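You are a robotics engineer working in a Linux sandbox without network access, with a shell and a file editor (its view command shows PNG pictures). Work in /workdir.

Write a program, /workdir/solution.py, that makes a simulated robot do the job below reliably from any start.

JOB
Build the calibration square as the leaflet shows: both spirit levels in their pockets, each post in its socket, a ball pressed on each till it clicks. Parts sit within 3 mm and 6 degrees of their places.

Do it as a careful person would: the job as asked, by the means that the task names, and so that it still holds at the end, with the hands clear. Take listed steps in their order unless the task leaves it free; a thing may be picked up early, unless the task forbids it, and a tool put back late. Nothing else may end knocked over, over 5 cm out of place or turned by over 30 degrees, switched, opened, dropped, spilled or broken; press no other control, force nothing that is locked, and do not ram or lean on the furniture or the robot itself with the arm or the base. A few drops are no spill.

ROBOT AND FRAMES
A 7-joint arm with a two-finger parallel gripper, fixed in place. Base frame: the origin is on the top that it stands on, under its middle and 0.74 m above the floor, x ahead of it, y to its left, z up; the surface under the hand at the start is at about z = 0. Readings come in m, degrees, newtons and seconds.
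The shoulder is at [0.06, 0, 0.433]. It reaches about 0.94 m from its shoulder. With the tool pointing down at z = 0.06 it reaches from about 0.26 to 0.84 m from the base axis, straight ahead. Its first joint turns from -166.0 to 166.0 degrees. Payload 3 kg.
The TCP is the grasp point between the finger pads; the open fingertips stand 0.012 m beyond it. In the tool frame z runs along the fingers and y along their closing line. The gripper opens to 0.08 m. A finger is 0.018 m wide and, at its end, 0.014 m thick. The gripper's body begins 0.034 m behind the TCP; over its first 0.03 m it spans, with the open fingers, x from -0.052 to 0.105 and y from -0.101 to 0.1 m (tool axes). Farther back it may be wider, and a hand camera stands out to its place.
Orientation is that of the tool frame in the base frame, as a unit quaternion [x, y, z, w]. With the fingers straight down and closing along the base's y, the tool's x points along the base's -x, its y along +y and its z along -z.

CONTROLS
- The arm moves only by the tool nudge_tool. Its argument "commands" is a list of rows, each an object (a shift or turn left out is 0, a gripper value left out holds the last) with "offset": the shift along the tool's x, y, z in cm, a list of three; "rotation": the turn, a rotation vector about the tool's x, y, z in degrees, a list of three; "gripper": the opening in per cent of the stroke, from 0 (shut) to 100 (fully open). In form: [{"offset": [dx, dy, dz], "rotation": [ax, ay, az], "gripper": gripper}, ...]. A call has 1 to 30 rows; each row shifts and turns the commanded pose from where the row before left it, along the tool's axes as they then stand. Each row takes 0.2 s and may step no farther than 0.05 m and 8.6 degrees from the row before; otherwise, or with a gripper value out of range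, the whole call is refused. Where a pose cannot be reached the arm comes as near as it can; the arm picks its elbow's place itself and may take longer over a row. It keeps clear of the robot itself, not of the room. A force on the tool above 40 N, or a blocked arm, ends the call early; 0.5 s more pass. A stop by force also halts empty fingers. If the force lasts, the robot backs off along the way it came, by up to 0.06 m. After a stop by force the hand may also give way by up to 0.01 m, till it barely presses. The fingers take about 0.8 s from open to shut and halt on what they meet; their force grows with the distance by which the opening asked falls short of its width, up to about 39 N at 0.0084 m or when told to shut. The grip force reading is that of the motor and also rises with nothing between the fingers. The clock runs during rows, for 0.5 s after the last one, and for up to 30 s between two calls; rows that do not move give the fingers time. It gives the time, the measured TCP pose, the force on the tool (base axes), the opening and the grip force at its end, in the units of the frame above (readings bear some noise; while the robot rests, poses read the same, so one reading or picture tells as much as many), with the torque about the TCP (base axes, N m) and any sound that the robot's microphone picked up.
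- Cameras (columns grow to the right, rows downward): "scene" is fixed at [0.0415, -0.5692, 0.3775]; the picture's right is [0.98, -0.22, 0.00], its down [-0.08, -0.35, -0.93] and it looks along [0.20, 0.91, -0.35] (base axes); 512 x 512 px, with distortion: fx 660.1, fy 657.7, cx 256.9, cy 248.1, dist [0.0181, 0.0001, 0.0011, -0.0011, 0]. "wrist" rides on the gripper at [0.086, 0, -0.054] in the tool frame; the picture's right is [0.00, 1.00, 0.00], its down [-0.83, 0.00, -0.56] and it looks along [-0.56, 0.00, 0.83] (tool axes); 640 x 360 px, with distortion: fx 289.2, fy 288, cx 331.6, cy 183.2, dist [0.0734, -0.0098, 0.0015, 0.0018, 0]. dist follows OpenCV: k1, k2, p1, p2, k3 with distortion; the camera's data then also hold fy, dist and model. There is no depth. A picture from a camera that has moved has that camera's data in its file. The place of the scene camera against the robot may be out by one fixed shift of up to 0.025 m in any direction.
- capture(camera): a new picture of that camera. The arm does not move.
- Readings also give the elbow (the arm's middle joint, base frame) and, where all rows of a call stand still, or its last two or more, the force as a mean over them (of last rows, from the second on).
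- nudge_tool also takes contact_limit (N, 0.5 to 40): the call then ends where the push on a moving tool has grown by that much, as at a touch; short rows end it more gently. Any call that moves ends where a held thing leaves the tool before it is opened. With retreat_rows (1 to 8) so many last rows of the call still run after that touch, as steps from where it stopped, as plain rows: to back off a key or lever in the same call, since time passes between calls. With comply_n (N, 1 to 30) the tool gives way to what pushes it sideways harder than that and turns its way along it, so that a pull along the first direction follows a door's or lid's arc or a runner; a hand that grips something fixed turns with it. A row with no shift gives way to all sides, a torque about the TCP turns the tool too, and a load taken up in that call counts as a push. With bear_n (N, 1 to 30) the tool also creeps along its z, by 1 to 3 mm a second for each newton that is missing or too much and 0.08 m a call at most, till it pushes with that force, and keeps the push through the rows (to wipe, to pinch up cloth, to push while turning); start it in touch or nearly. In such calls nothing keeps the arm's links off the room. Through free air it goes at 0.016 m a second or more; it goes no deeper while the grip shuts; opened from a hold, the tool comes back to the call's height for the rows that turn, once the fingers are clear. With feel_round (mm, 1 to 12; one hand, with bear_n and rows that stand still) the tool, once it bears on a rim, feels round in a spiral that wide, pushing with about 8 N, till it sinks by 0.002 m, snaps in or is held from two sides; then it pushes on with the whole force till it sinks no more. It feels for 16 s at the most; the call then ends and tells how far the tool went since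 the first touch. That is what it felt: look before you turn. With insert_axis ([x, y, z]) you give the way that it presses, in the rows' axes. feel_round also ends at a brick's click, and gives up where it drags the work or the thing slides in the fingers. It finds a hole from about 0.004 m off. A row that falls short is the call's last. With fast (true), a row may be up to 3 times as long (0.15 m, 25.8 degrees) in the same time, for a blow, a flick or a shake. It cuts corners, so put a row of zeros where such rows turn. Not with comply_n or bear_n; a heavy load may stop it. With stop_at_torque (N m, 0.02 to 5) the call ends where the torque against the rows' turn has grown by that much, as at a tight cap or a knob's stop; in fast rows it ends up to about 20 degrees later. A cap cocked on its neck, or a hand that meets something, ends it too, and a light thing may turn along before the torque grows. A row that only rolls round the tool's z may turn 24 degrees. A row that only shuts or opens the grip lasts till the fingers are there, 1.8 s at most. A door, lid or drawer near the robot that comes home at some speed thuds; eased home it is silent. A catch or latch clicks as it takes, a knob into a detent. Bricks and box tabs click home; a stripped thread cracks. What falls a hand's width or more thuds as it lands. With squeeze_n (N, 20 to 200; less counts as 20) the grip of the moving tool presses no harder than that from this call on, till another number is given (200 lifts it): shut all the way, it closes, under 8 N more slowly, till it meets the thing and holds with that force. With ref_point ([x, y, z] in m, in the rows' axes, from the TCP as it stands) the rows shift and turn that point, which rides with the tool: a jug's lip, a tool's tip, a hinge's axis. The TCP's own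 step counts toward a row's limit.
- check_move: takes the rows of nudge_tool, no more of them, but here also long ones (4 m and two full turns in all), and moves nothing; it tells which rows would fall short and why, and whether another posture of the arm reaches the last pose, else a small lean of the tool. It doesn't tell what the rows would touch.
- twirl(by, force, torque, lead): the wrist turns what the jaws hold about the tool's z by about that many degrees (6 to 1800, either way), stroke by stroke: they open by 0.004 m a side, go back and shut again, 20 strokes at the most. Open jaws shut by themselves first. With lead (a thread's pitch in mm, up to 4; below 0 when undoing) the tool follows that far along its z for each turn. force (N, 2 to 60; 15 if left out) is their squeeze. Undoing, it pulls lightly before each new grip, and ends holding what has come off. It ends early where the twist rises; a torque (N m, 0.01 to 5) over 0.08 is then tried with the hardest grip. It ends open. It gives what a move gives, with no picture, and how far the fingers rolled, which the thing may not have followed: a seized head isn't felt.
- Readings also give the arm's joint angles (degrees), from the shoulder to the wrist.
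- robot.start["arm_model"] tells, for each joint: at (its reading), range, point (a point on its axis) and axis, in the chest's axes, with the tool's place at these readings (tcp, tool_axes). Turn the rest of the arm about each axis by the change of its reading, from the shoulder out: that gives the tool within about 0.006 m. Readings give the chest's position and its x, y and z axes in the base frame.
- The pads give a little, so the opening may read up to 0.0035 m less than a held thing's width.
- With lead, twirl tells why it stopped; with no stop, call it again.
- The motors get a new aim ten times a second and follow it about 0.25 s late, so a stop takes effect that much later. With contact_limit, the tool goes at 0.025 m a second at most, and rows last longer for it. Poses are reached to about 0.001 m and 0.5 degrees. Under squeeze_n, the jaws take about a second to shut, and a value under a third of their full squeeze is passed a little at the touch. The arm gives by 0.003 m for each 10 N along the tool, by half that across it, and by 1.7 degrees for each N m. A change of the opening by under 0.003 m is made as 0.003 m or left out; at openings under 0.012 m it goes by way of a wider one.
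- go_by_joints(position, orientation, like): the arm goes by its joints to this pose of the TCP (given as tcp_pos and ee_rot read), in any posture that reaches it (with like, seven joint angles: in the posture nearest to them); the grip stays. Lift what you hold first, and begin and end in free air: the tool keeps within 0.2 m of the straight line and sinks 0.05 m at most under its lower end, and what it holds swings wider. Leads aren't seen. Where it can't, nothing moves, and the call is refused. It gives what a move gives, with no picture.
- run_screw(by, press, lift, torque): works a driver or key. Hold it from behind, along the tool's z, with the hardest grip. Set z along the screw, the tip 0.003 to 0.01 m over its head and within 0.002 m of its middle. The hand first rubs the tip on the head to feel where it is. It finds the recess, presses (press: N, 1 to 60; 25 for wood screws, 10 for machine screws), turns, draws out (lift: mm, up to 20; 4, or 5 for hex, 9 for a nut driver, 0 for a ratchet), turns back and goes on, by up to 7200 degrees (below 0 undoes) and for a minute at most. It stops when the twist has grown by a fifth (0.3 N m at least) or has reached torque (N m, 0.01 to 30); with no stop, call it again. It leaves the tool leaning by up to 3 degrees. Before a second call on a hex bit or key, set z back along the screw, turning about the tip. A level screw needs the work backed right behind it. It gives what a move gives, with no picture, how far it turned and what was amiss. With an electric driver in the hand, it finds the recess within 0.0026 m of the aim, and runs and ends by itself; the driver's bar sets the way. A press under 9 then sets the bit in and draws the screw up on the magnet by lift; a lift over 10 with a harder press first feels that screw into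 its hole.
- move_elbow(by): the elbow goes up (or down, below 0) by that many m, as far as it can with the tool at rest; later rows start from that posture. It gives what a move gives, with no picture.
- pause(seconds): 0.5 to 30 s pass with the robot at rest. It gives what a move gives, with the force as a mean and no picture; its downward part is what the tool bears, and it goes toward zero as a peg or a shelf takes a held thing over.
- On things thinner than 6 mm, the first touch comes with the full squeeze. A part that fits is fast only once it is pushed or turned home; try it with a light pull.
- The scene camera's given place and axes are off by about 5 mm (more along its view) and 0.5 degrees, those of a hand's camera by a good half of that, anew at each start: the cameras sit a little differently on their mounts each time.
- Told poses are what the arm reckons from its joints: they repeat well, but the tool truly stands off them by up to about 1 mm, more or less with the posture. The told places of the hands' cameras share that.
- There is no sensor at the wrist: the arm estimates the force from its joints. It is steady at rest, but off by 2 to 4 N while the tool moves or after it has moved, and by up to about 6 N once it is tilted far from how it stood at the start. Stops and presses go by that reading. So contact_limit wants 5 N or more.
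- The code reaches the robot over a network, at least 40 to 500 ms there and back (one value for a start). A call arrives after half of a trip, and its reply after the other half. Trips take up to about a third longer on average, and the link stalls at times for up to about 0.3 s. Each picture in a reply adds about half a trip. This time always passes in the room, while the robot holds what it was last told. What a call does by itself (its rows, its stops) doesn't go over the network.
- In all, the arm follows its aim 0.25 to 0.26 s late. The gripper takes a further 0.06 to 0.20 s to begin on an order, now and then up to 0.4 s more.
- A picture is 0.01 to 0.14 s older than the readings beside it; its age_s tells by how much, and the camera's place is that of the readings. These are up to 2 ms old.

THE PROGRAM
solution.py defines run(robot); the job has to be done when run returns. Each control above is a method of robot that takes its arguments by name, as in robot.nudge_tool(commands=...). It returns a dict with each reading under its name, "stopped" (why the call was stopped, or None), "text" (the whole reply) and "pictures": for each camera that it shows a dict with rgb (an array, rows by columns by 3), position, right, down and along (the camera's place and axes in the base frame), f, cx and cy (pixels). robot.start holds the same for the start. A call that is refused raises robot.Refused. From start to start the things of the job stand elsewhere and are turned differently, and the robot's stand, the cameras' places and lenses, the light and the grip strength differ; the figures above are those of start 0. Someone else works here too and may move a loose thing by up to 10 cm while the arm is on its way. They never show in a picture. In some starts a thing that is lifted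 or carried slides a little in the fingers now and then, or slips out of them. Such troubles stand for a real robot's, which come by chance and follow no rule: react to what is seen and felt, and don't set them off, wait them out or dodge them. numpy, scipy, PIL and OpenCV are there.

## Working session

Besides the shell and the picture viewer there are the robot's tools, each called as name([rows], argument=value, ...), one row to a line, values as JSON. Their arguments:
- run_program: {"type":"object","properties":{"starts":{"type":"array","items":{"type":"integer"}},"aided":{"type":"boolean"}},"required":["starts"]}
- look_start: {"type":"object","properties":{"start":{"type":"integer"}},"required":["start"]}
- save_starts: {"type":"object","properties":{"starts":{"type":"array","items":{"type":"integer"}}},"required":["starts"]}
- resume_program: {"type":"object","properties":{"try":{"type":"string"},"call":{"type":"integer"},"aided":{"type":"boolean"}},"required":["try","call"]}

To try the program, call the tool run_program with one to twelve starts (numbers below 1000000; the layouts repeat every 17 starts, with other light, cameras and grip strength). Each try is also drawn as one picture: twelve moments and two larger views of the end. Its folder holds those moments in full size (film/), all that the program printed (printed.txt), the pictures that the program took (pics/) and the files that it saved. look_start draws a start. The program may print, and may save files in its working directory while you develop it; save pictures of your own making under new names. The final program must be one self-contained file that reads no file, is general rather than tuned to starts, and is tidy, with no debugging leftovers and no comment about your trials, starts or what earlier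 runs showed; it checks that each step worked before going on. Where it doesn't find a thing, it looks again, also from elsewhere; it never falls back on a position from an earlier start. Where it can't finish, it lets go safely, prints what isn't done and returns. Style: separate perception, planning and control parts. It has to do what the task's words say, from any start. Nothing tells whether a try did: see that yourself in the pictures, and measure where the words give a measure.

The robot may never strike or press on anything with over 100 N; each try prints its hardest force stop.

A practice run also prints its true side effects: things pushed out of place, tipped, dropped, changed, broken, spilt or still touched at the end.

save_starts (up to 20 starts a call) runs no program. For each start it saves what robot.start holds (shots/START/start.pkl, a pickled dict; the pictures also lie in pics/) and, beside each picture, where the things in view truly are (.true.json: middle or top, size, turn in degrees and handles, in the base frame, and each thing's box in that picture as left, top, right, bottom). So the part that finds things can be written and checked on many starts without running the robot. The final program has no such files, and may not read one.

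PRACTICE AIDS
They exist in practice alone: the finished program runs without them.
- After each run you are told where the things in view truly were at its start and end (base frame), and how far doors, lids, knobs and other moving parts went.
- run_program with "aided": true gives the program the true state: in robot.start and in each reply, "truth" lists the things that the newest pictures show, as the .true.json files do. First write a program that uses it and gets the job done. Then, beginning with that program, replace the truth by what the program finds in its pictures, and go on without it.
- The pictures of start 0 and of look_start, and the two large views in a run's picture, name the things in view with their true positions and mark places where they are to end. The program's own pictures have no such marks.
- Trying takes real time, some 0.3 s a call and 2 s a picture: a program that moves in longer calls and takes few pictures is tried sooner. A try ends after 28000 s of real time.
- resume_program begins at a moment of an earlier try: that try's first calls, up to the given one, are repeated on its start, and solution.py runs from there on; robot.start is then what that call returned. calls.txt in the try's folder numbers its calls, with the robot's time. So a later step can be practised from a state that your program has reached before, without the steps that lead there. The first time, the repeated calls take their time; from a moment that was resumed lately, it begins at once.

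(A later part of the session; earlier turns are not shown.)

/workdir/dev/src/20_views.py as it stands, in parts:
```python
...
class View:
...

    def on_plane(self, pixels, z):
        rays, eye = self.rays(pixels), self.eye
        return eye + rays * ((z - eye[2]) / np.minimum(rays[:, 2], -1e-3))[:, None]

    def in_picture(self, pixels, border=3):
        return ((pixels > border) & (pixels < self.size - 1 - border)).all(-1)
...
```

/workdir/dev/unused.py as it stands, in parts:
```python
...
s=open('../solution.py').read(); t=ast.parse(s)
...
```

```bash
cd /workdir/dev; python - <<'E'
p='src/20_views.py'; s=open(p).read()
old='''    def on_plane(self, pixels, z):
        rays, eye = self.rays(pixels), self.eye
        return eye + rays * ((z - eye[2]) / np.minimum(rays[:, 2], -1e-3))[:, None]

'''
assert s.count(old)==1
open(p,'w').write(s.replace(old,''))
E
python build.py; python unused.py; cat src/20_views.py src/30_finding.py
```

```text
2354 lines
[]
weigh 1827 ['best']
164 19 121648
# =============================================================================================
# Perception
# =============================================================================================

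WHITE = 160.0
# The least and the most hue, in degrees, and saturation of each colour.
COLOURS = {"red": (-12, 20, 0.43, 1), "yellow": (36, 56, 0.56, 1), "lime": (58, 86, 0.17, 1), "green": (95, 160, 0.4, 1),
           "blue": (203, 235, 0.43, 1), "wood": (20, 44, 0.2, 0.58)}
SHADES = {
    "light": lambda r, g, b: (r + g + b) / 3,
    "dark": lambda r, g, b: -(r + g + b) / 3,
    "red": lambda r, g, b: r - 1.3 * g + 0.3 * b,
    "green": lambda r, g, b: g - np.maximum(r, b),
    "blue": lambda r, g, b: b - (r + g) / 2,
    "yellow": lambda r, g, b: np.maximum(np.minimum((r + g) / 2, 3 * r - 2.4 * g) - 1.5 * b, 0),
    "lime": lambda r, g, b: g - b,
    "wood": lambda r, g, b: r - b,
}
MOUNT_SPREAD = np.array([0.004] * 3 + [0.007] * 3)
EDGE_CONTRAST = 3.5

Fit = namedtuple("Fit", "pose support seen")


class Camera:
    """What the pictures tell of the wrist camera: its error on its mount, and the colour it gives to the table."""

    def __init__(self):
        self.mount = np.zeros(6)
        self.whites = []

    def view(self, picture, opening):
        rgb = picture["rgb"].astype(np.float32)
        brightness = rgb.sum(2)
        self.whites.append(np.median(rgb[brightness >= np.percentile(brightness, 70)], axis=0))
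        tint = np.median(self.whites / np.mean(self.whites, axis=1, keepdims=True), axis=0)
        return View(picture, rgb * (WHITE / tint / np.median(np.mean(self.whites, axis=1))), self.mount, opening)


class View:
    """One picture of the wrist camera, in colours that make the table a neutral grey."""

    def __init__(self, picture, rgb, mount, opening):
        self.rgb = rgb.astype(np.float32)
        self.told = np.eye(4)
        self.told[:3, :3] = np.column_stack([picture[axis] for axis in ("right", "down", "along")])
        self.told[:3, 3] = picture["position"]
        self.focal = np.array([picture["f"], picture.get("fy", picture["f"])])
        self.centre = np.array([picture["cx"], picture["cy"]])
        self.dist = np.asarray(picture.get("dist", np.zeros(5)), float)
        self.size = np.array(self.rgb.shape[1::-1])
        self.mount = mount
        self.tool = self.told @ inverse(CAMERA_IN_TOOL)
        self.fingers = finger_boxes(opening).at(self.tool)
        self.shades = {}

    @property
    def camera(self):
        return self.told @ pose(self.mount[:3], self.mount[3:])

    @property
    def eye(self):
        return self.camera[:3, 3]

    def from_tool(self, tool):
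        """What the camera would take in with the tool at another pose; it has no picture of its own."""
        view = copy(self)
        view.tool, view.told, view.fingers = tool, tool @ CAMERA_IN_TOOL, self.fingers.at(tool @ inverse(self.tool))
        return view

    def past(self, hold):
        """This view, with a held part counted among what hides the table."""
        view = copy(self)
        view.fingers = self.fingers + (hold.body.at(self.tool) if hold else Boxes())
        return view

    def project(self, points, camera=None):
        """The pixels of points; far outside the picture for those that the lens does not take in."""
        camera = self.camera if camera is None else camera
        local = (points - camera[:3, 3]) @ camera[:3, :3]
        depth = np.maximum(local[..., 2], 1e-3)
        x, y = np.clip(local[..., 0] / depth, -1.6, 1.6), np.clip(local[..., 1] / depth, -1.6, 1.6)
        k1, k2, p1, p2, k3 = self.dist
        r2 = x * x + y * y
        radial = 1 + r2 * (k1 + r2 * (k2 + r2 * k3))
        bent = np.stack([x * radial + 2 * p1 * x * y + p2 * (r2 + 2 * x * x),
                         y * radial + p1 * (r2 + 2 * y * y) + 2 * p2 * x * y], axis=-1)
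        return np.where(local[..., 2:] > 1e-3, bent * self.focal + self.centre, -1e3)

    def rays(self, pixels):
        matrix = np.array([[self.focal[0], 0, self.centre[0]], [0, self.focal[1], self.centre[1]], [0, 0, 1]])
        flat = cv2.undistortPoints(np.asarray(pixels, float).reshape(-1, 1, 2), matrix, self.dist).reshape(-1, 2)
        return unit(np.column_stack([flat, np.ones(len(flat))]) @ self.camera[:3, :3].T)

    def in_picture(self, pixels, border=3):
        return ((pixels > border) & (pixels < self.size - 1 - border)).all(-1)

    def sees(self, points, blockers=Boxes(), border=3):
        seen = self.in_picture(self.project(points), border)
        seen[seen] = ~(blockers + self.fingers.grown(0.0008)).hide(self.eye, points[seen])
        return seen

    def shade(self, name):
        """A grey picture in which things of the named kind are brighter than what surrounds them."""
        if name not in self.shades:
            self.shades[name] = SHADES[name](*np.moveaxis(self.rgb, 2, 0)).astype(np.float32)
        return self.shades[name]

    def mask(self, colour):
        """1 where the picture has the named colour, else 0."""
        if ("mask", colour) not in self.shades:
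            hue, saturation, value = cv2.split(cv2.cvtColor(cv2.GaussianBlur(self.rgb, (0, 0), 0.7), cv2.COLOR_RGB2HSV))
            first, last, palest, deepest = COLOURS[colour]
            match = ((hue - first) % 360 < last - first) & (saturation > palest) & (saturation <= deepest)
            self.shades["mask", colour] = (match & (value > 0.13 * WHITE)).astype(np.float32)
        return self.shades["mask", colour]


def best_fit(fits):
    return max(fits, key=lambda fit: fit.support)


def sample(image, pixels):
    """The image's values at these pixels, of any shape (..., 2)."""
    flat = pixels.reshape(-1, 2).astype(np.float32)
    padded = np.vstack([flat, np.zeros((-len(flat) % 1024 or 1024 * (not len(flat)), 2), np.float32)])
    values = cv2.remap(image, padded.reshape(-1, 1024, 2), None, cv2.INTER_LINEAR, borderMode=cv2.BORDER_REPLICATE)
    return values.reshape((-1,) + image.shape[2:])[:len(flat)].reshape(pixels.shape[:-1] + image.shape[2:])


def contour(view, points, T, spacing=2.0):
    """Points on the silhouette of a convex body at T, in the body's axes, and their outward normals in the picture."""
    local = apply(inverse(view.camera) @ T, points)
    if local[:, 2].min() < 0.01:
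        return np.zeros((0, 3)), np.zeros((0, 2))
    flat = local[:, :2] / local[:, 2:] * view.focal
    ring = cv2.convexHull(flat.astype(np.float32), returnPoints=False)[:, 0]
    ring = np.append(ring, ring[0])
    run = np.append(0, np.cumsum(np.linalg.norm(np.diff(flat[ring], axis=0), axis=1)))
    count = int(np.clip(run[-1] / spacing, 12, 160))
    stops = (np.arange(count) + 0.5) * run[-1] / count
    here, before, after = (np.column_stack([np.interp(stops + step, run, points[ring, k], period=run[-1]) for k in range(3)])
                           for step in (0, -0.7, 0.7))
    along = unit(view.project(apply(T, after)) - view.project(apply(T, before)))
    return here, np.column_stack([along[:, 1], -along[:, 0]])


def edge_offsets(view, shade, pixels, normals, reach):
    """How far along its normal each pixel lies from the best edge within `reach`, and that edge's contrast."""
    steps = np.arange(-reach - 1, reach + 1.01, 0.5)
    across = pixels[:, None] + steps[:, None] * normals[:, None]
    aside = normals[:, None, ::-1] * (0.7, -0.7)
    image = view.rgb if shade == "any" else view.shade(shade)
    profile = (sample(image, across - aside) + sample(image, across) + sample(image, across + aside)) / 3
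    fall = profile[:, :-3] - profile[:, 3:]
    fall = np.sqrt((fall ** 2).mean(2)) if shade == "any" else fall
    middles = steps[:-3] + 0.75
    peaks = (fall[:, 1:-1] >= fall[:, :-2]) & (fall[:, 1:-1] > fall[:, 2:])
    merit = np.where(peaks, fall[:, 1:-1], 0) / (1 + (middles[1:-1] / reach) ** 2)
    rows, best = np.arange(len(pixels)), merit.argmax(1) + 1
    left, top, right = fall[rows, best - 1], fall[rows, best], fall[rows, best + 1]
    fraction = np.clip(0.5 * (left - right) / np.minimum(left - 2 * top + right, -1e-6), -0.5, 0.5)
    return middles[best] + 0.5 * fraction, np.where(peaks[rows, best - 1], top, 0)


def visible_contours(view, outlines, T, blockers):
    """For each outline of a body at T: its shade, how many contour points it has, and those that show, with normals."""
    covered = []
    for outline in outlines:
        points, normals = contour(view, outline.points, T)
        pixels = view.project(apply(T, points))
        own = np.ones(len(points), bool)
        for corners, outward in covered:
            own &= ((pixels[:, None] - corners) * outward).sum(2).max(1) > 1.0
        if view.in_picture(pixels).any():
            covered.append((pixels, normals))
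        shown = own & view.sees(apply(T, points), blockers)
        yield outline.shade, own.sum(), points[shown], normals[shown]


def fit_outlines(views, outlines, start, spread, blockers=Boxes(), reaches=(6, 4, 2.5, 2, 2), calibrate=False, axes=np.eye(3)):
    """Moves a body from the pose `start` till its outlines lie on the edges in the views.

    `spread` tells how far it may well be from there: shifts along and turns about `axes`. With
    `calibrate` the camera's mount is fitted too. The support is the share of the visible outline
    that has an edge under it; `seen` is the share of the outline that is visible.
    """
    mount = views[0].mount
    scale = np.concatenate([spread, MOUNT_SPREAD if calibrate else np.zeros(6), [0.4]])
    state = np.concatenate([np.zeros(6), mount, [0.0]])
    free = np.flatnonzero(scale)

    def body(s):
        return displaced(start, np.concatenate([axes @ s[:3], axes @ s[3:6]]))

    def misses(s):
        T, error = body(s), pose(s[6:9], s[9:12])
        return np.concatenate([((view.project(apply(T, points), view.told @ error) - found) * normals).sum(1) + s[12]
                               for view, points, found, normals in edges])

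    support = seen = 0.0
    for reach in reaches:
        T, edges, contrasts, total = body(state), [], [], 0
        for view in views:
            rows = []
            for shade, count, points, normals in visible_contours(view, outlines, T, blockers):
                total += count
                if len(points):
                    pixels = view.project(apply(T, points))
                    offsets, contrast = edge_offsets(view, shade, pixels, normals, reach)
                    rows.append((points, pixels + offsets[:, None] * normals, normals))
                    contrasts.append(contrast)
            if rows:
                edges.append((view, *map(np.vstack, zip(*rows))))
        if sum(map(len, contrasts)) < 10:
            return Fit(start, 0.0, 0.0)
        contrast = np.concatenate(contrasts)
        trust = np.clip((contrast - EDGE_CONTRAST / 2) / (2 * EDGE_CONTRAST), 0, 1)
        for _ in range(3):
            miss = misses(state)
            slopes = np.column_stack([(misses(state + 1e-3 * scale[k] * np.eye(13)[k]) - miss) / 1e-3 for k in free])
            weight = trust / (1 + (miss / (reach / 4)) ** 2)
            normal = slopes.T @ (slopes * weight[:, None]) + np.eye(len(free))
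            state[free] -= scale[free] * np.linalg.solve(normal, slopes.T @ (weight * miss) + state[free] / scale[free])
            mount[:] = state[6:12]
        support = float(np.mean((np.abs(misses(state)) < 1.0) & (contrast > EDGE_CONTRAST)))
        seen = len(contrast) / total
    return Fit(body(state), support, seen)


# ----- Finding the large things -----

def ground_grid(centre, reach, cell, z):
    steps = np.arange(-round(reach / cell), round(reach / cell) + 1) * cell
    return np.stack(np.broadcast_arrays(centre[0] + steps[:, None], centre[1] + steps, z), axis=-1)


def sharpness(eye, points):
    """How finely a camera at `eye` sees the table at these points: 1 from 0.3 m straight above."""
    way = eye - points
    return 0.09 * way[..., 2] / np.linalg.norm(way, axis=-1) ** 3


def mosaic(views, picture_of, grid, blockers, treat=lambda flat: flat):
    """The views' pictures laid out on a level grid and averaged, and how well each cell was seen."""
    total, weights = 0.0, 1e-6
    for view in views:
        coarse = grid[::4, ::4]
        seen = view.sees(coarse.reshape(-1, 3), blockers).reshape(coarse.shape[:2])
        weight = (cv2.erode(seen.astype(np.uint8), np.ones((2, 2))) * sharpness(view.eye, coarse)).astype(np.float32)
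        weight = np.kron(weight, np.ones((4, 4), np.float32))[:len(grid), :len(grid)]
        total = total + weight * treat(sample(picture_of(view), view.project(grid)))
        weights = weights + weight
    return total / weights, weights


def best_placement(evidence, weights, grid, footprint):
    """The flat pose at which a footprint holds the most evidence and the band round it the least, and that lead."""
    evidence = np.where(weights > 0.02, evidence, 0.3).astype(np.float32)
    cell = grid[1, 0, 0] - grid[0, 0, 0]
    patch = ground_grid((0, 0), np.linalg.norm(footprint.corners(), axis=2).max() + 0.02, cell, 0.005)
    best = (None, 0.0)
    for yaw in np.radians(np.arange(0, 360, 4)):
        gap = footprint.at(flat_pose(0, 0, 0, yaw)).distance(patch.reshape(-1, 3)).reshape(patch.shape[:2])
        inside, band = gap == 0, (gap > 0.005) & (gap < 0.018)
        lead = cv2.filter2D(evidence, -1, (inside / inside.sum() - band / band.sum()).astype(np.float32))
        if lead.max() > best[1]:
            best = (flat_pose(*grid.reshape(-1, 3)[lead.argmax(), :2], 0, yaw), lead.max())
    return best


def find_frame(world, views, calibrate):
    """Finds the dark L and, with `calibrate`, from its sockets the camera's true place on its mount."""
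    mount, former_mount = views[0].mount, views[0].mount.copy()
    first_mount = np.zeros(6) if calibrate else former_mount
    mount[:] = first_mount
    grid, blockers = ground_grid((0.3, 0), 0.8, 0.004, BAR_TOP), world.tall_solids()
    darkness, weights = mosaic(views, lambda view: np.clip(np.log(0.9 * WHITE / (view.shade("light") + 1)), 0, 1), grid, blockers)
    guess, lead = best_placement(darkness, weights, grid, FRAME_BARS)
    best, best_mount = Fit(world.frame.pose, 0.55 if calibrate else 0.4, 0.0), former_mount
    for side in (0 * EX, EX, -EX, EY, -EY):
        if lead < 0.3 or best.support > 0.75:
            break
        mount[:] = first_mount
        rough = fit_outlines(views, BAR_OUTLINES, guess @ pose(0.012 * side), [0.01, 0.01, 0, 0, 0, 0.05], blockers, (8, 6, 4), calibrate)
        fit = fit_outlines(views, world.frame.outlines, rough.pose, [0.005, 0.005, 0.0005, 0, 0, 0.03], blockers, (5, 4, 3, 2, 2), calibrate)
        if fit.support > best.support:
            best, best_mount = fit, mount.copy()
    world.frame.pose, mount[:] = best.pose, best_mount


def find_boards(world, views):
    """Finds the two wooden boards and tells them apart by their sizes."""
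    grid, blockers = ground_grid(world.frame.pose[:3, 3], 0.8, 0.004, 0.014), STAND + world.solids(world.post_board, world.ball_board)
    wood, weights = mosaic(views, lambda view: view.mask("wood"), grid, world.tall_solids())
    boards, footprint = (world.post_board, world.ball_board), Boxes([pose()], [(0.105, 0.023, 0.01)])
    for board in boards:
        board.pose = None
    for _ in boards:
        guess, lead = best_placement(wood, weights, grid, footprint)
        if lead < 0.45:
            return
        wood[footprint.at(guess).distance(grid.reshape(-1, 3)).reshape(wood.shape) < 0.015] = 0
        fits = {board: fit_outlines(views, board.outlines, guess, [0.01, 0.01, 0, 0, 0, 0.05], blockers, (8, 6, 4, 3, 2))
                for board in boards if board.pose is None}
        board = max(fits, key=lambda option: fits[option].support)
        if fits[board].support > 0.4:
            board.pose = fits[board].pose


def meeting_points(eye_a, rays_a, eye_b, rays_b):
    """Where pairs of rays come nearest to each other, and by how much they miss; without end if nearly parallel."""
    cosine, apart = (rays_a * rays_b).sum(-1), eye_b - eye_a
    along_a, along_b, sine2 = rays_a @ apart, rays_b @ apart, np.maximum(1 - cosine ** 2, 1e-9)
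    near_a = eye_a + rays_a * ((along_a - cosine * along_b) / sine2)[..., None]
    near_b = eye_b + rays_b * ((cosine * along_a - along_b) / sine2)[..., None]
    return (near_a + near_b) / 2, np.where(sine2 > 0.12 ** 2, np.linalg.norm(near_a - near_b, axis=-1), np.inf)


def raised_features(views):
    """The places of features that two views share and that stand well above the table: mostly the leaflet's print."""
    sift, features, found = cv2.SIFT_create(1200), [], [np.zeros((0, 3))]
    for view in views:
        keys, descriptors = sift.detectAndCompute(np.clip(view.shade("light"), 0, 255).astype(np.uint8), None)
        if len(keys) > 2:
            features.append((view.eye, view.rays([key.pt for key in keys]), descriptors))
    for (eye_a, rays_a, marks_a), (eye_b, rays_b, marks_b) in combinations(features, 2):
        pairs = np.array([(best.queryIdx, best.trainIdx) for best, second in cv2.BFMatcher().knnMatch(marks_a, marks_b, 2)
                          if best.distance < 0.8 * second.distance], int).reshape(-1, 2)
        points, miss = meeting_points(eye_a, rays_a[pairs[:, 0]], eye_b, rays_b[pairs[:, 1]])
        found.append(points[(miss < 0.002) & (points[:, 2] > 0.04) & (points[:, 2] < 0.27)])
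    return np.vstack(found)


def find_leaflet(world, views):
    """Finds the sloping plane of the print, then slides the page along it till its edges fit."""
    points, frame = raised_features(views), world.frame.pose[:3, 3]
    points = points[(STAND.distance(points) > 0.02) & (np.linalg.norm(points - frame, axis=1) < 0.8)]
    best = (np.zeros(len(points), bool), 0.0, 0.0)
    for yaw in np.radians(np.arange(0, 360, 1.0)):
        foot = points @ flat_pose(0, 0, 0, yaw)[:3, 1] - points[:, 2] / np.tan(LEAFLET_SLOPE)
        together = np.abs(foot - foot[::max(1, len(foot) // 80), None]) < 0.005
        if together.size and together.sum(1).max() > best[0].sum():
            on_page = together[together.sum(1).argmax()]
            best = (on_page, yaw, foot[on_page].mean())
    on_page, yaw, foot = best
    if on_page.sum() < 25:
        return
    plane = flat_pose(0, 0, 0, yaw) @ pose((0, foot, 0))
    low, high = np.percentile(points[on_page] @ plane[:3, 0], (3, 97))
    room = max(0.0, (LEAFLET_WIDTH - (high - low)) / 2)
    fits = [fit_outlines(views, world.leaflet.outlines, plane @ pose(((low + high) / 2 + along, 0, 0)),
                         [0.008, 0.004, 0, 0, 0, 0.03], STAND, (7, 4, 2), axes=plane[:3, :3])
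            for along in np.arange(-room, room + 0.006, 0.012)]
    fit = best_fit(fits)
    if fit.support > 0.5:
        world.leaflet.pose, world.wall = fit.pose, wall_behind(fit.pose)
```

run_program(starts=[212,213,214,215,216,217,218,219,220,221,222,223])

```text
start 212: the program ran to its end; ended at 469 s after 362 calls; force stops 0; side effects: none; picture: runs/035_start212/film.png
truly, at the start (base frame, m): calibration frame middle [0.473, -0.202, 0.016], turned 101.0 degrees; spirit level middle [0.774, -0.258, 0.008], turned -10.0 degrees; spirit level middle [0.824, -0.342, 0.008], turned 156.0 degrees; red post middle [0.246, -0.21, 0.032], turned -22.0 degrees; yellow post middle [0.153, -0.173, 0.052], turned -22.0 degrees; green post middle [0.292, -0.228, 0.042], turned -22.0 degrees; blue post middle [0.199, -0.191, 0.062], turned -22.0 degrees; marker ball middle [0.827, -0.275, 0.01], turned -106.0 degrees; marker ball middle [0.822, -0.162, 0.01], turned -101.0 degrees; marker ball middle [0.702, -0.051, 0.01], turned 124.0 degrees; marker ball middle [0.707, -0.094, 0.022], turned -121.0 degrees; leaflet middle [0.453, 0.154, 0.133], turned -3.0 degrees
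truly, at the end (base frame, m): calibration frame middle [0.473, -0.202, 0.016], turned 101.0 degrees; spirit level middle [0.53, -0.141, 0.026], turned 100.0 degrees; spirit level middle [0.494, -0.31, 0.026], turned 11.0 degrees; red post middle [0.56, -0.297, 0.044], turned 0.0 degrees; yellow post middle [0.542, -0.203, 0.064], turned 79.0 degrees; green post middle [0.519, -0.081, 0.054], turned -175.0 degrees; blue post middle [0.428, -0.323, 0.074], turned 4.0 degrees; marker ball middle [0.428, -0.323, 0.132], turned 9.0 degrees; marker ball middle [0.519, -0.081, 0.092], turned 107.0 degrees; marker ball middle [0.56, -0.297, 0.072], turned -45.0 degrees; marker ball middle [0.542, -0.203, 0.112], turned 175.0 degrees; leaflet middle [0.453, 0.154, 0.133], turned -3.0 degrees; ball board middle [0.76, -0.1, 0.009], turned 0.0 degrees

start 213: the program ran to its end; ended at 479 s after 375 calls; force stops 0; side effects: none; picture: runs/035_start213/film.png
truly, at the start (base frame, m): calibration frame middle [0.479, 0.268, 0.016], turned 115.0 degrees; spirit level middle [0.432, -0.149, 0.008], turned 67.0 degrees; spirit level middle [0.371, 0.112, 0.008], turned 48.0 degrees; red post middle [0.642, 0.417, 0.032], turned -167.0 degrees; yellow post middle [0.739, 0.439, 0.052], turned -167.0 degrees; green post middle [0.593, 0.405, 0.042], turned -167.0 degrees; blue post middle [0.691, 0.428, 0.062], turned -167.0 degrees; marker ball middle [0.255, -0.084, 0.01], turned 5.0 degrees; marker ball middle [0.582, 0.063, 0.01], turned 117.0 degrees; marker ball middle [0.276, -0.035, 0.01], turned -66.0 degrees; marker ball middle [0.395, 0.025, 0.01], turned 147.0 degrees; leaflet middle [0.716, 0.012, 0.133], turned -135.0 degrees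; post board middle [0.666, 0.422, 0.01], turned -167.0 degrees
truly, at the end (base frame, m): calibration frame middle [0.479, 0.268, 0.016], turned 115.0 degrees; spirit level middle [0.525, 0.168, 0.026], turned -155.0 degrees; spirit level middle [0.52, 0.34, 0.026], turned -65.0 degrees; red post middle [0.587, 0.197, 0.044], turned -9.0 degrees; yellow post middle [0.546, 0.283, 0.064], turned 10.0 degrees; green post middle [0.493, 0.397, 0.054], turned 54.0 degrees; blue post middle [0.464, 0.14, 0.074], turned -70.0 degrees; marker ball middle [0.546, 0.283, 0.112], turned 76.0 degrees; marker ball middle [0.464, 0.14, 0.132], turned -159.0 degrees; marker ball middle [0.493, 0.397, 0.092], turned -26.0 degrees; marker ball middle [0.587, 0.197, 0.072], turned -53.0 degrees

start 214: the program ran to its end; ended at 544 s after 389 calls; force stops 0; side effects: none; picture: runs/035_start214/film.png
truly, at the start (base frame, m): calibration frame middle [0.588, 0.111, 0.016], turned -92.0 degrees; spirit level middle [0.289, -0.074, 0.008], turned -76.0 degrees; spirit level middle [0.233, 0.196, 0.008], turned 19.0 degrees; red post middle [0.8, 0.128, 0.032], turned 175.0 degrees; yellow post middle [0.899, 0.12, 0.052], turned 175.0 degrees; green post middle [0.75, 0.132, 0.042], turned 175.0 degrees; blue post middle [0.85, 0.124, 0.062], turned 175.0 degrees; marker ball middle [0.372, 0.008, 0.01], turned 151.0 degrees; marker ball middle [0.41, -0.047, 0.01], turned -23.0 degrees; marker ball middle [0.214, 0.067, 0.01], turned 126.0 degrees; marker ball middle [0.349, 0.092, 0.01], turned 58.0 degrees; ball board middle [0.24, 0.0, 0.009], turned 180.0 degrees; leaflet middle [0.567, -0.26, 0.133], turned -177.0 degrees; post board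 middle [0.825, 0.126, 0.01], turned 175.0 degrees
truly, at the end (base frame, m): calibration frame middle [0.588, 0.111, 0.016], turned -92.0 degrees; spirit level middle [0.592, 0.221, 0.026], turned -2.0 degrees; spirit level middle [0.519, 0.065, 0.026], turned -92.0 degrees; red post middle [0.525, 0.223, 0.044], turned 63.0 degrees; yellow post middle [0.521, 0.129, 0.064], turned -6.0 degrees; green post middle [0.516, 0.004, 0.054], turned -53.0 degrees; blue post middle [0.66, 0.219, 0.074], turned 23.0 degrees; marker ball middle [0.525, 0.223, 0.072], turned -121.0 degrees; marker ball middle [0.516, 0.004, 0.092], turned 126.0 degrees; marker ball middle [0.66, 0.219, 0.132], turned 105.0 degrees; marker ball middle [0.521, 0.129, 0.112], turned 41.0 degrees
At the ball on the blue post: the ball is no longer where it was.

start 215: the program ran to its end; ended at 666 s after 374 calls; force stops 0; side effects: none; picture: runs/035_start215/film.png
truly, at the start (base frame, m): calibration frame middle [0.394, 0.061, 0.016], turned -165.0 degrees; spirit level middle [0.709, 0.282, 0.008], turned -115.0 degrees; spirit level middle [0.605, 0.083, 0.008], turned 90.0 degrees; green post middle [0.216, 0.25, 0.042], turned -14.0 degrees; blue post middle [0.119, 0.273, 0.062], turned -14.0 degrees; marker ball middle [0.798, 0.12, 0.01], turned 48.0 degrees; marker ball middle [0.627, 0.421, 0.022], turned 63.0 degrees; marker ball middle [0.639, 0.166, 0.01], turned 75.0 degrees; marker ball middle [0.688, 0.352, 0.01], turned 172.0 degrees; leaflet middle [0.354, 0.516, 0.133], turned 13.0 degrees; post board middle [0.143, 0.268, 0.01], turned -14.0 degrees
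truly, at the end (base frame, m): calibration frame middle [0.394, 0.061, 0.016], turned -165.0 degrees; spirit level middle [0.331, 0.114, 0.026], turned -166.0 degrees; spirit level middle [0.501, 0.088, 0.026], turned -75.0 degrees; red post middle [0.483, 0.154, 0.044], turned -14.0 degrees; yellow post middle [0.391, 0.13, 0.064], turned -104.0 degrees; green post middle [0.27, 0.099, 0.054], turned -46.0 degrees; blue post middle [0.517, 0.023, 0.074], turned -87.0 degrees; marker ball middle [0.391, 0.13, 0.112], turned 63.0 degrees; marker ball middle [0.517, 0.023, 0.132], turned -42.0 degrees; marker ball middle [0.27, 0.099, 0.092], turned 74.0 degrees; marker ball middle [0.483, 0.154, 0.072], turned 21.0 degrees

start 216: the program ran to its end; ended at 857 s after 514 calls; force stops 0; side effects: none; picture: runs/035_start216/film.png
truly, at the start (base frame, m): calibration frame middle [0.388, 0.15, 0.016], turned -20.0 degrees; spirit level middle [0.39, 0.354, 0.008], turned 22.0 degrees; spirit level middle [0.452, 0.309, 0.008], turned -11.0 degrees; red post middle [0.196, 0.382, 0.032], turned 3.0 degrees; yellow post middle [0.096, 0.376, 0.052], turned 3.0 degrees; green post middle [0.246, 0.385, 0.042], turned 3.0 degrees; blue post middle [0.146, 0.379, 0.062], turned 3.0 degrees; marker ball middle [0.728, 0.39, 0.01], turned -168.0 degrees; marker ball middle [0.635, 0.128, 0.01], turned 148.0 degrees; marker ball middle [0.519, 0.335, 0.01], turned 94.0 degrees; marker ball middle [0.661, 0.362, 0.01], turned 77.0 degrees; leaflet middle [0.339, 0.556, 0.133], turned -6.0 degrees; post board middle [0.171, 0.381, 0.01], turned 3.0 degrees
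truly, at the end (base frame, m): calibration frame middle [0.388, 0.15, 0.016], turned -20.0 degrees; spirit level middle [0.284, 0.188, 0.026], turned -110.0 degrees; spirit level middle [0.41, 0.07, 0.026], turned 160.0 degrees; red post middle [0.261, 0.124, 0.044], turned 74.0 degrees; yellow post middle [0.351, 0.092, 0.064], turned -138.0 degrees; green post middle [0.468, 0.049, 0.054], turned -121.0 degrees; blue post middle [0.308, 0.251, 0.074], turned -31.0 degrees; marker ball middle [0.308, 0.251, 0.132], turned 81.0 degrees; marker ball middle [0.261, 0.124, 0.072], turned 157.0 degrees; marker ball middle [0.351, 0.092, 0.112], turned 44.0 degrees; marker ball middle [0.468, 0.049, 0.092], turned 92.0 degrees
At the ball on the blue post: the arm stopped on its way: the held thing left the tool; the commanded pose is now the measured one.
Backing off: the ball slipped out of the fingers.
At the ball on the blue post: no part for it is in reach.

start 217: the program ran to its end; ended at 536 s after 360 calls; force stops 0; side effects: none; picture: runs/035_start217/film.png
truly, at the start (base frame, m): calibration frame middle [0.104, 0.514, 0.016], turned 25.0 degrees; spirit level middle [0.375, 0.501, 0.008], turned 127.0 degrees; spirit level middle [0.352, 0.163, 0.008], turned -52.0 degrees; red post middle [0.224, 0.739, 0.032], turned -51.0 degrees; yellow post middle [0.16, 0.816, 0.052], turned -51.0 degrees; green post middle [0.255, 0.701, 0.042], turned -51.0 degrees; blue post middle [0.192, 0.778, 0.062], turned -51.0 degrees; marker ball middle [0.346, 0.195, 0.01], turned 114.0 degrees; marker ball middle [0.203, 0.244, 0.01], turned -40.0 degrees; marker ball middle [0.211, 0.102, 0.01], turned -180.0 degrees; marker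 ball middle [0.398, 0.173, 0.01], turned 152.0 degrees; post board middle [0.208, 0.759, 0.01], turned -51.0 degrees; leaflet middle [0.558, 0.507, 0.133], turned -91.0 degrees; ball board middle [0.3, 0.24, 0.009], turned -90.0 degrees
truly, at the end (base frame, m): calibration frame middle [0.104, 0.514, 0.016], turned 25.0 degrees; spirit level middle [0.176, 0.474, 0.026], turned 25.0 degrees; spirit level middle [0.004, 0.467, 0.026], turned 115.0 degrees; red post middle [0.033, 0.406, 0.044], turned 123.0 degrees; yellow post middle [0.119, 0.447, 0.064], turned 110.0 degrees; green post middle [0.232, 0.5, 0.054], turned 150.0 degrees; blue post middle [-0.024, 0.528, 0.074], turned 157.0 degrees; marker ball middle [0.232, 0.5, 0.092], turned 153.0 degrees; marker ball middle [0.119, 0.447, 0.112], turned -90.0 degrees; marker ball middle [-0.024, 0.528, 0.132], turned -94.0 degrees; marker ball middle [0.033, 0.406, 0.072], turned -167.0 degrees; leaflet middle [0.558, 0.507, 0.133], turned -91.0 degrees; post board middle [0.207, 0.758, 0.01], turned -50.0 degrees; ball board middle [0.3, 0.24, 0.009], turned -90.0 degrees

start 218: the program ran to its end; ended at 567 s after 443 calls; force stops 0; side effects: none; picture: runs/035_start218/film.png
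truly, at the start (base frame, m): calibration frame middle [0.396, 0.281, 0.016], turned 8.0 degrees; spirit level middle [0.737, 0.454, 0.008], turned 139.0 degrees; spirit level middle [0.588, 0.452, 0.008], turned -136.0 degrees; red post middle [0.136, 0.327, 0.032], turned -11.0 degrees; yellow post middle [0.038, 0.346, 0.052], turned -11.0 degrees; green post middle [0.185, 0.318, 0.042], turned -11.0 degrees; blue post middle [0.087, 0.337, 0.062], turned -11.0 degrees; marker ball middle [0.683, 0.345, 0.01], turned 74.0 degrees; marker ball middle [0.617, 0.443, 0.01], turned 159.0 degrees; marker ball middle [0.738, 0.224, 0.01], turned 117.0 degrees; marker ball middle [0.679, 0.134, 0.01], turned -115.0 degrees; leaflet middle [0.305, 0.526, 0.133], turned -3.0 degrees; ball board middle [0.66, 0.3, 0.009], turned 0.0 degrees; post board middle [0.112, 0.332, 0.01], turned -11.0 degrees
truly, at the end (base frame, m): calibration frame middle [0.396, 0.281, 0.016], turned 8.0 degrees; spirit level middle [0.287, 0.267, 0.026], turned -83.0 degrees; spirit level middle [0.453, 0.221, 0.026], turned -172.0 degrees; red post middle [0.296, 0.2, 0.044], turned 2.0 degrees; yellow post middle [0.39, 0.212, 0.064], turned -150.0 degrees; green post middle [0.514, 0.228, 0.054], turned 176.0 degrees; blue post middle [0.278, 0.333, 0.074], turned -105.0 degrees; marker ball middle [0.39, 0.212, 0.112], turned -23.0 degrees; marker ball middle [0.278, 0.333, 0.132], turned -120.0 degrees; marker ball middle [0.514, 0.228, 0.092], turned 0.0 degrees; marker ball middle [0.296, 0.2, 0.072], turned -120.0 degrees; post board middle [0.112, 0.331, 0.01], turned -11.0 degrees; leaflet middle [0.305, 0.526, 0.133], turned -3.0 degrees; ball board middle [0.66, 0.3,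 0.009], turned 0.0 degrees
At the yellow post: the yellow post did not go in.
At the blue post: the blue post slipped out of the fingers.

start 219: the program ran to its end; ended at 555 s after 382 calls; force stops 0; side effects: none; picture: runs/035_start219/film.png
truly, at the start (base frame, m): calibration frame middle [0.199, -0.317, 0.016], turned -74.0 degrees; spirit level middle [0.105, -0.763, 0.008], turned -136.0 degrees; spirit level middle [0.063, -0.583, 0.008], turned 38.0 degrees; red post middle [0.302, -0.072, 0.032], turned -59.0 degrees; yellow post middle [0.251, 0.014, 0.052], turned -59.0 degrees; green post middle [0.328, -0.115, 0.042], turned -59.0 degrees; blue post middle [0.276, -0.029, 0.062], turned -59.0 degrees; marker ball middle [0.227, -0.521, 0.01], turned -131.0 degrees; marker ball middle [0.276, -0.778, 0.01], turned 34.0 degrees; marker ball middle [0.36, -0.484, 0.01], turned -83.0 degrees; marker ball middle [0.216, -0.647, 0.01], turned 82.0 degrees
truly, at the end (base frame, m): calibration frame middle [0.199, -0.317, 0.016], turned -74.0 degrees; spirit level middle [0.169, -0.211, 0.026], turned 16.0 degrees; spirit level middle [0.147, -0.382, 0.026], turned -74.0 degrees; red post middle [0.104, -0.23, 0.044], turned -117.0 degrees; yellow post middle [0.13, -0.321, 0.064], turned 164.0 degrees; green post middle [0.164, -0.442, 0.054], turned -120.0 degrees; blue post middle [0.233, -0.193, 0.074], turned -100.0 degrees; marker ball middle [0.104, -0.23, 0.072], turned -114.0 degrees; marker ball middle [0.233, -0.193, 0.132], turned -131.0 degrees; marker ball middle [0.13, -0.321, 0.112], turned -22.0 degrees; marker ball middle [0.164, -0.442, 0.092], turned -51.0 degrees; ball board middle [0.3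, -0.61, 0.009], turned -90.0 degrees
At the ball on the green post: the ball is no longer where it was.

start 220: the program ran to its end; ended at 1069 s after 555 calls; force stops 0; side effects: square ball1 on the floor; picture: runs/035_start220/film.png
truly, at the start (base frame, m): calibration frame middle [0.439, 0.048, 0.016], turned -111.0 degrees; spirit level middle [0.638, -0.003, 0.008], turned 26.0 degrees; spirit level middle [0.826, 0.009, 0.008], turned -49.0 degrees; red post middle [0.269, 0.315, 0.032], turned -2.0 degrees; yellow post middle [0.169, 0.318, 0.052], turned -2.0 degrees; green post middle [0.319, 0.313, 0.042], turned -2.0 degrees; blue post middle [0.219, 0.317, 0.062], turned -2.0 degrees; marker ball middle [0.749, 0.213, 0.022], turned -14.0 degrees; marker ball middle [0.835, 0.316, 0.01], turned 72.0 degrees; marker ball middle [0.427, 0.327, 0.01], turned -177.0 degrees; marker ball middle [0.651, 0.333, 0.01], turned 67.0 degrees; ball board middle [0.705, 0.209, 0.009], turned -7.0 degrees
truly, at the end (base frame, m): calibration frame middle [0.439, 0.048, 0.016], turned -111.0 degrees; spirit level middle [0.359, 0.028, 0.026], turned 69.0 degrees; spirit level middle [0.479, 0.151, 0.026], turned 159.0 degrees; red post middle [0.415, 0.175, 0.044], turned 62.0 degrees; yellow post middle [0.382, 0.086, 0.064], turned -6.0 degrees; green post middle [0.336, -0.03, 0.054], turned -51.0 degrees; blue post middle [0.541, 0.127, 0.074], turned -99.0 degrees; marker ball middle [0.382, 0.086, 0.112], turned -110.0 degrees; marker ball middle [0.336, -0.03, 0.092], turned -138.0 degrees; marker ball middle [0.415, 0.175, 0.072], turned 60.0 degrees; post board middle [0.244, 0.316, 0.01], turned -2.0 degrees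; leaflet middle [0.445, 0.492, 0.133], turned 7.0 degrees; ball board middle [0.705, 0.209, 0.009], turned -7.0 degrees
At the ball on the blue post: the arm stopped on its way: the held thing left the tool; the commanded pose is now the measured one.
Backing off: the ball slipped out of the fingers.
At the ball on the blue post: no part for it is in reach.
At the ball on the blue post: no part for it is in reach.
At the ball on the blue post: no part for it is in reach.
Not done: the ball on the blue post.

start 221: the program ran to its end; ended at 641 s after 462 calls; force stops 0; side effects: none; picture: runs/035_start221/film.png
truly, at the start (base frame, m): calibration frame middle [0.214, 0.32, 0.016], turned -150.0 degrees; spirit level middle [0.158, 0.09, 0.008], turned 156.0 degrees; spirit level middle [0.228, 0.13, 0.008], turned 123.0 degrees; red post middle [0.282, 0.583, 0.032], turned -110.0 degrees; yellow post middle [0.316, 0.677, 0.052], turned -110.0 degrees; green post middle [0.265, 0.536, 0.042], turned -110.0 degrees; blue post middle [0.299, 0.63, 0.062], turned -110.0 degrees; marker ball middle [0.344, -0.079, 0.01], turned 83.0 degrees; marker ball middle [0.27, -0.127, 0.01], turned -97.0 degrees; marker ball middle [0.374, 0.046, 0.01], turned 158.0 degrees; leaflet middle [0.535, 0.384, 0.133], turned -87.0 degrees; post board middle [0.291, 0.606, 0.01], turned -110.0 degrees; ball board middle [0.3, 0.04, 0.009], turned -90.0 degrees
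truly, at the end (base frame, m): calibration frame middle [0.214, 0.32, 0.016], turned -150.0 degrees; spirit level middle [0.31, 0.375, 0.026], turned -60.0 degrees; spirit level middle [0.138, 0.355, 0.026], turned -150.0 degrees; red post middle [0.275, 0.434, 0.044], turned 97.0 degrees; yellow post middle [0.193, 0.386, 0.064], turned -111.0 degrees; green post middle [0.085, 0.324, 0.054], turned -97.0 degrees; blue post middle [0.343, 0.317, 0.074], turned -123.0 degrees; marker ball middle [0.275, 0.434, 0.072], turned 128.0 degrees; marker ball middle [0.085, 0.324, 0.092], turned -22.0 degrees; marker ball middle [0.193, 0.386, 0.112], turned -101.0 degrees; marker ball middle [0.343, 0.317, 0.132], turned 153.0 degrees; post board middle [0.289, 0.606, 0.01], turned -110.0 degrees
At the level in the short arm: the arm cannot go down here.
At the ball on the red post: the ball is turned otherwise than it seemed.

start 222: the program ran to its end; ended at 855 s after 542 calls; force stops 0; side effects: none; picture: runs/035_start222/film.png
truly, at the start (base frame, m): calibration frame middle [0.414, 0.106, 0.016], turned -104.0 degrees; spirit level middle [0.377, 0.28, 0.008], turned -3.0 degrees; spirit level middle [0.617, 0.376, 0.008], turned -102.0 degrees; red post middle [0.314, 0.332, 0.032], turned 2.0 degrees; yellow post middle [0.214, 0.329, 0.052], turned 2.0 degrees; green post middle [0.364, 0.334, 0.042], turned 2.0 degrees; blue post middle [0.264, 0.331, 0.062], turned 2.0 degrees; marker ball middle [0.766, 0.309, 0.022], turned -54.0 degrees; marker ball middle [0.799, 0.18, 0.01], turned 27.0 degrees; marker ball middle [0.542, 0.325, 0.01], turned 81.0 degrees; marker ball middle [0.618, 0.134, 0.01], turned -172.0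 degrees; leaflet middle [0.413, 0.532, 0.133], turned 3.0 degrees; post board middle [0.289, 0.332, 0.01], turned 2.0 degrees; ball board middle [0.679, 0.313, 0.009], turned 2.0 degrees
truly, at the end (base frame, m): calibration frame middle [0.414, 0.106, 0.016], turned -104.0 degrees; spirit level middle [0.44, 0.213, 0.026], turned -13.0 degrees; spirit level middle [0.337, 0.075, 0.026], turned -104.0 degrees; red post middle [0.374, 0.229, 0.044], turned 78.0 degrees; yellow post middle [0.352, 0.137, 0.064], turned 23.0 degrees; green post middle [0.322, 0.015, 0.054], turned -12.0 degrees; blue post middle [0.505, 0.197, 0.074], turned 133.0 degrees; marker ball middle [0.505, 0.197, 0.132], turned -149.0 degrees; marker ball middle [0.374, 0.229, 0.072], turned -92.0 degrees; marker ball middle [0.352, 0.137, 0.112], turned 42.0 degrees; marker ball middle [0.322, 0.015, 0.092], turned 159.0 degrees; post board middle [0.289, 0.331, 0.01], turned 2.0 degrees; ball board middle [0.679, 0.312, 0.009], turned 2.0 degrees; leaflet middle [0.413, 0.532, 0.133], turned 3.0 degrees
At the ball on the blue post: no part for it is in reach.
At the ball on the blue post: the ball did not click.
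At the ball on the blue post: the ball did not click.
At the ball on the blue post: the ball slipped out of the fingers.

start 223: the program ran to its end; ended at 521 s after 361 calls; force stops 0; side effects: none; picture: runs/035_start223/film.png
truly, at the start (base frame, m): calibration frame middle [0.357, 0.214, 0.016], turned -83.0 degrees; spirit level middle [0.519, 0.185, 0.008], turned 40.0 degrees; spirit level middle [0.672, 0.163, 0.008], turned 91.0 degrees; red post middle [0.136, 0.415, 0.032], turned -35.0 degrees; yellow post middle [0.054, 0.472, 0.052], turned -35.0 degrees; green post middle [0.177, 0.387, 0.042], turned -35.0 degrees; blue post middle [0.095, 0.444, 0.062], turned -35.0 degrees; marker ball middle [0.756, 0.175, 0.01], turned -37.0 degrees; marker ball middle [0.628, 0.118, 0.01], turned 165.0 degrees; marker ball middle [0.54, 0.117, 0.01], turned -43.0 degrees; marker ball middle [0.553, 0.379, 0.01], turned 141.0 degrees; ball board middle [0.66, 0.3, 0.009], turned 0.0 degrees; leaflet middle [0.501, 0.524, 0.133], turned -4.0 degrees
truly, at the end (base frame, m): calibration frame middle [0.357, 0.214, 0.016], turned -83.0 degrees; spirit level middle [0.344, 0.323, 0.026], turned 7.0 degrees; spirit level middle [0.296, 0.158, 0.026], turned 97.0 degrees; red post middle [0.277, 0.315, 0.044], turned 3.0 degrees; yellow post middle [0.288, 0.221, 0.064], turned -162.0 degrees; green post middle [0.303, 0.097, 0.054], turned -57.0 degrees; blue post middle [0.411, 0.331, 0.074], turned 90.0 degrees; marker ball middle [0.277, 0.315, 0.072], turned -135.0 degrees; marker ball middle [0.303, 0.097, 0.092], turned 157.0 degrees; marker ball middle [0.288, 0.221, 0.112], turned -50.0 degrees; marker ball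 middle [0.411, 0.331, 0.132], turned -137.0 degrees; leaflet middle [0.501, 0.524, 0.133], turned -4.0 degrees; post board middle [0.116, 0.429, 0.01], turned -35.0 degrees; ball board middle [0.66, 0.3, 0.009], turned 0.0 degrees
At the level in the short arm: the spirit level is no longer where it was.
```

```bash
cd /workdir/dev; cat meas.py; head -3 e029.txt | cut -c1-400; ls ../runs/035_start220; diff ../runs/035_start220/solution.py ../solution.py && echo same
```

```text
# meas.py file: lines "start fx fy fyaw | level x y z yaw ..." pasted from the replies; prints the worst misses in the frame's axes
import re,sys,numpy as np
S={"red":(0,0,.044),"yellow":(.095,0,.064),"blue":(0,.135,.074),"green":(.22,0,.054)}; BZ={"red":.072,"yellow":.112,"blue":.132,"green":.092}
for line in open(sys.argv[1]):
    if not line.strip(): continue
    name,rest=line.split(':',1); v=[np.array(list(map(float,p.split()))) for p in rest.split(';')]
    f=v[0]; a=np.radians(f[2]); R=np.array([[np.cos(a),-np.sin(a)],[np.sin(a),np.cos(a)]])
    loc=lambda p:np.append((p[:2]-f[:2])@R+(0.11,0.0675),p[2])
    lv=[min((np.linalg.norm(loc(p)-q),abs((p[3]-f[2]-t+90)%180-90)) for q,t in (((.1577,0,.026),0),((0,.0677,.026),90))) for p in v[1:3]]
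    po=[np.linalg.norm(loc(p)-S[c]) for p,c in zip(v[3:7],("red","yellow","green","blue"))]
    ba=[min(np.linalg.norm(b-(*p[:2],BZ[c])) for b in v[7:11]) for p,c in zip(v[3:7],("red","yellow","green","blue"))]
    print(name,'levels %.1f mm %d deg, posts %.1f mm, balls %.1f mm'%(1e3*max(l[0] for l in lv),max(l[1] for l in lv),1e3*max(po),1e3*max(ba)))
200: .104 .514 25; .004 .467 .026 115; .176 .474 .026 25; .033 .406 .044; .119 .447 .064; .232 .5 .054; -.024 .528 .074; .232 .5 .092; .119 .447 .112; -.024 .528 .132; .033 .406 .072
201: .396 .281 8; .287 .267 .026 -83; .452 .22 .026 -173; .296 .199 .044; .39 .212 .064; .514 .228 .054; .278 .333 .074; .39 .212 .112; .278 .333 .132; .296 .199 .072; .514 .228 .092
202: .199 -.317 -74; .169 -.211 .026 16; .147 -.381 .026 106; .104 -.23 .044; .13 -.321 .064; .164 -.442 .054; .234 -.193 .074; .234 -.193 .132; .13 -.321 .112; .164 -.442 .092; .104 -.23 .072
calls.txt
film
film.png
pics
printed.txt
solution.py
same
```

View /workdir/runs/035_start220/film.png

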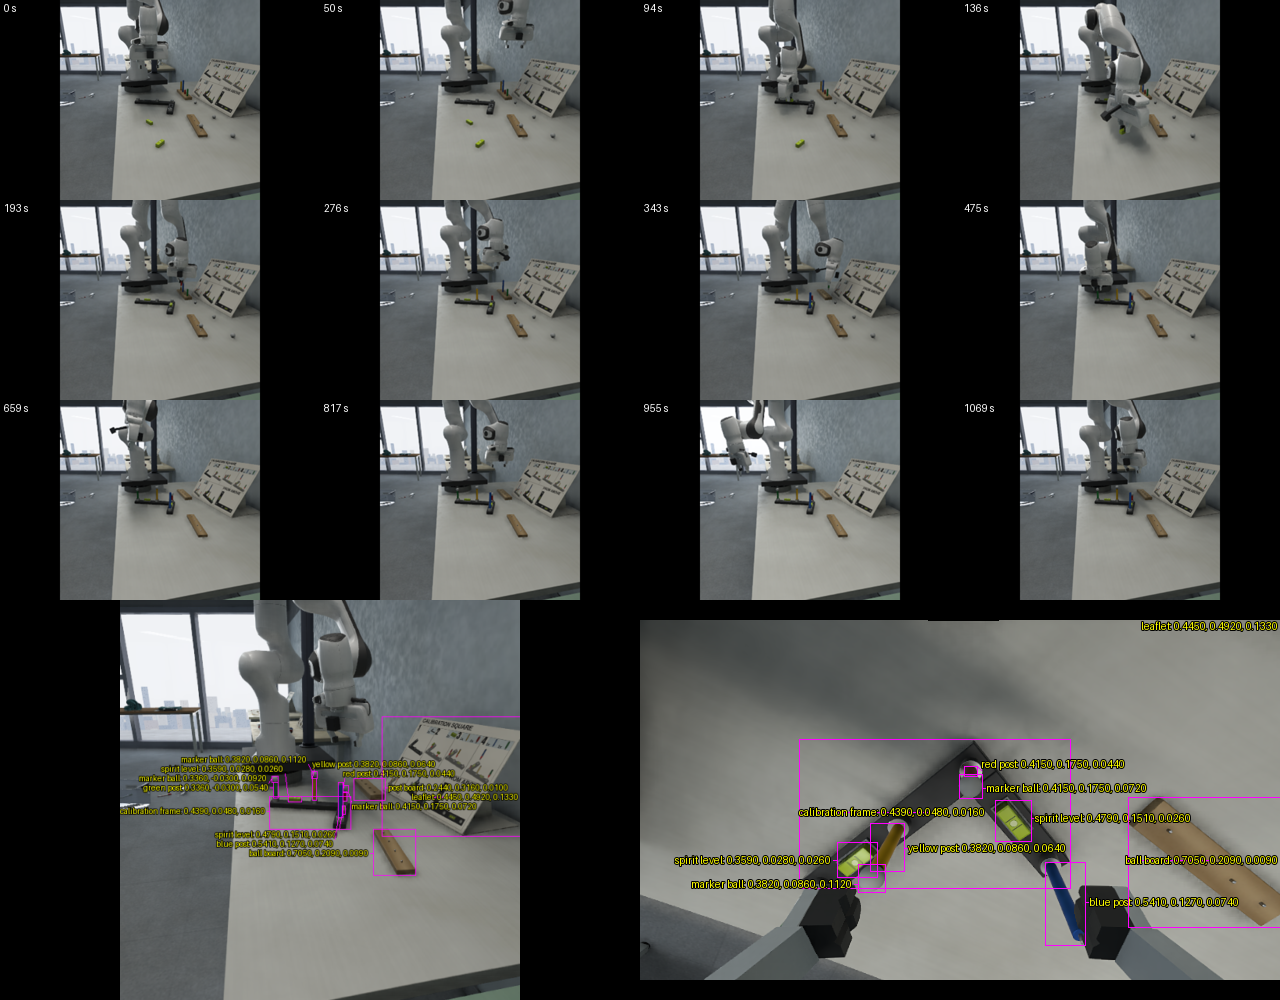

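```bash
cd /workdir/dev; cat > e035.txt <<'E'
212: .473 -.202 101; .53 -.141 .026 100; .494 -.31 .026 11; .56 -.297 .044; .542 -.203 .064; .519 -.081 .054; .428 -.323 .074; .428 -.323 .132; .519 -.081 .092; .56 -.297 .072; .542 -.203 .112
213: .479 .268 115; .525 .168 .026 -155; .52 .34 .026 -65; .587 .197 .044; .546 .283 .064; .493 .397 .054; .464 .14 .074; .546 .283 .112; .464 .14 .132; .493 .397 .092; .587 .197 .072
214: .588 .111 -92; .592 .221 .026 -2; .519 .065 .026 -92; .525 .223 .044; .521 .129 .064; .516 .004 .054; .66 .219 .074; .525 .223 .072; .516 .004 .092; .66 .219 .132; .521 .129 .112
215: .394 .061 -165; .331 .114 .026 -166; .501 .088 .026 -75; .483 .154 .044; .391 .13 .064; .27 .099 .054; .517 .023 .074; .391 .13 .112; .517 .023 .132; .27 .099 .092; .483 .154 .072
216: .388 .15 -20; .284 .188 .026 -110; .41 .07 .026 160; .261 .124 .044; .351 .092 .064; .468 .049 .054; .308 .251 .074; .308 .251 .132; .261 .124 .072; .351 .092 .112; .468 .049 .092
217: .104 .514 25; .176 .474 .026 25; .004 .467 .026 115; .033 .406 .044; .119 .447 .064; .232 .5 .054; -.024 .528 .074; .232 .5 .092; .119 .447 .112; -.024 .528 .132; .033 .406 .072
218: .396 .281 8; .287 .267 .026 -83; .453 .221 .026 -172; .296 .2 .044; .39 .212 .064; .514 .228 .054; .278 .333 .074; .39 .212 .112; .278 .333 .132; .514 .228 .092; .296 .2 .072
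219: .199 -.317 -74; .169 -.211 .026 16; .147 -.382 .026 -74; .104 -.23 .044; .13 -.321 .064; .164 -.442 .054; .233 -.193 .074; .104 -.23 .072; .233 -.193 .132; .13 -.321 .112; .164 -.442 .092
221: .214 .32 -150; .31 .375 .026 -60; .138 .355 .026 -150; .275 .434 .044; .193 .386 .064; .085 .324 .054; .343 .317 .074; .275 .434 .072; .085 .324 .092; .193 .386 .112; .343 .317 .132
222: .414 .106 -104; .44 .213 .026 -13; .337 .075 .026 -104; .374 .229 .044; .352 .137 .064; .322 .015 .054; .505 .197 .074; .505 .197 .132; .374 .229 .072; .352 .137 .112; .322 .015 .092
223: .357 .214 -83; .344 .323 .026 7; .296 .158 .026 97; .277 .315 .044; .288 .221 .064; .303 .097 .054; .411 .331 .074; .277 .315 .072; .303 .097 .092; .288 .221 .112; .411 .331 .132
E
python meas.py e035.txt; head -5 ../runs/035_start220/calls.txt | cut -c1-250; grep -n -i "left the tool" ../runs/035_start220/calls.txt | cut -c1-250
```

```text
212 levels 1.3 mm 1 deg, posts 0.9 mm, balls 0.0 mm
213 levels 0.4 mm 0 deg, posts 1.0 mm, balls 0.0 mm
214 levels 0.7 mm 0 deg, posts 0.9 mm, balls 0.0 mm
215 levels 1.5 mm 1 deg, posts 1.5 mm, balls 0.0 mm
216 levels 0.7 mm 0 deg, posts 0.6 mm, balls 0.0 mm
217 levels 1.0 mm 0 deg, posts 0.7 mm, balls 0.0 mm
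218 levels 1.1 mm 1 deg, posts 1.5 mm, balls 0.0 mm
219 levels 0.6 mm 0 deg, posts 0.8 mm, balls 0.0 mm
221 levels 1.0 mm 0 deg, posts 0.7 mm, balls 0.0 mm
222 levels 1.0 mm 1 deg, posts 1.3 mm, balls 0.0 mm
223 levels 0.5 mm 0 deg, posts 0.6 mm, balls 0.0 mm
1 0.2 s capture
2 2.4 s nudge_tool
3 5.4 s go_by_joints
4 5.9 s capture
5 9.1 s go_by_joints
```

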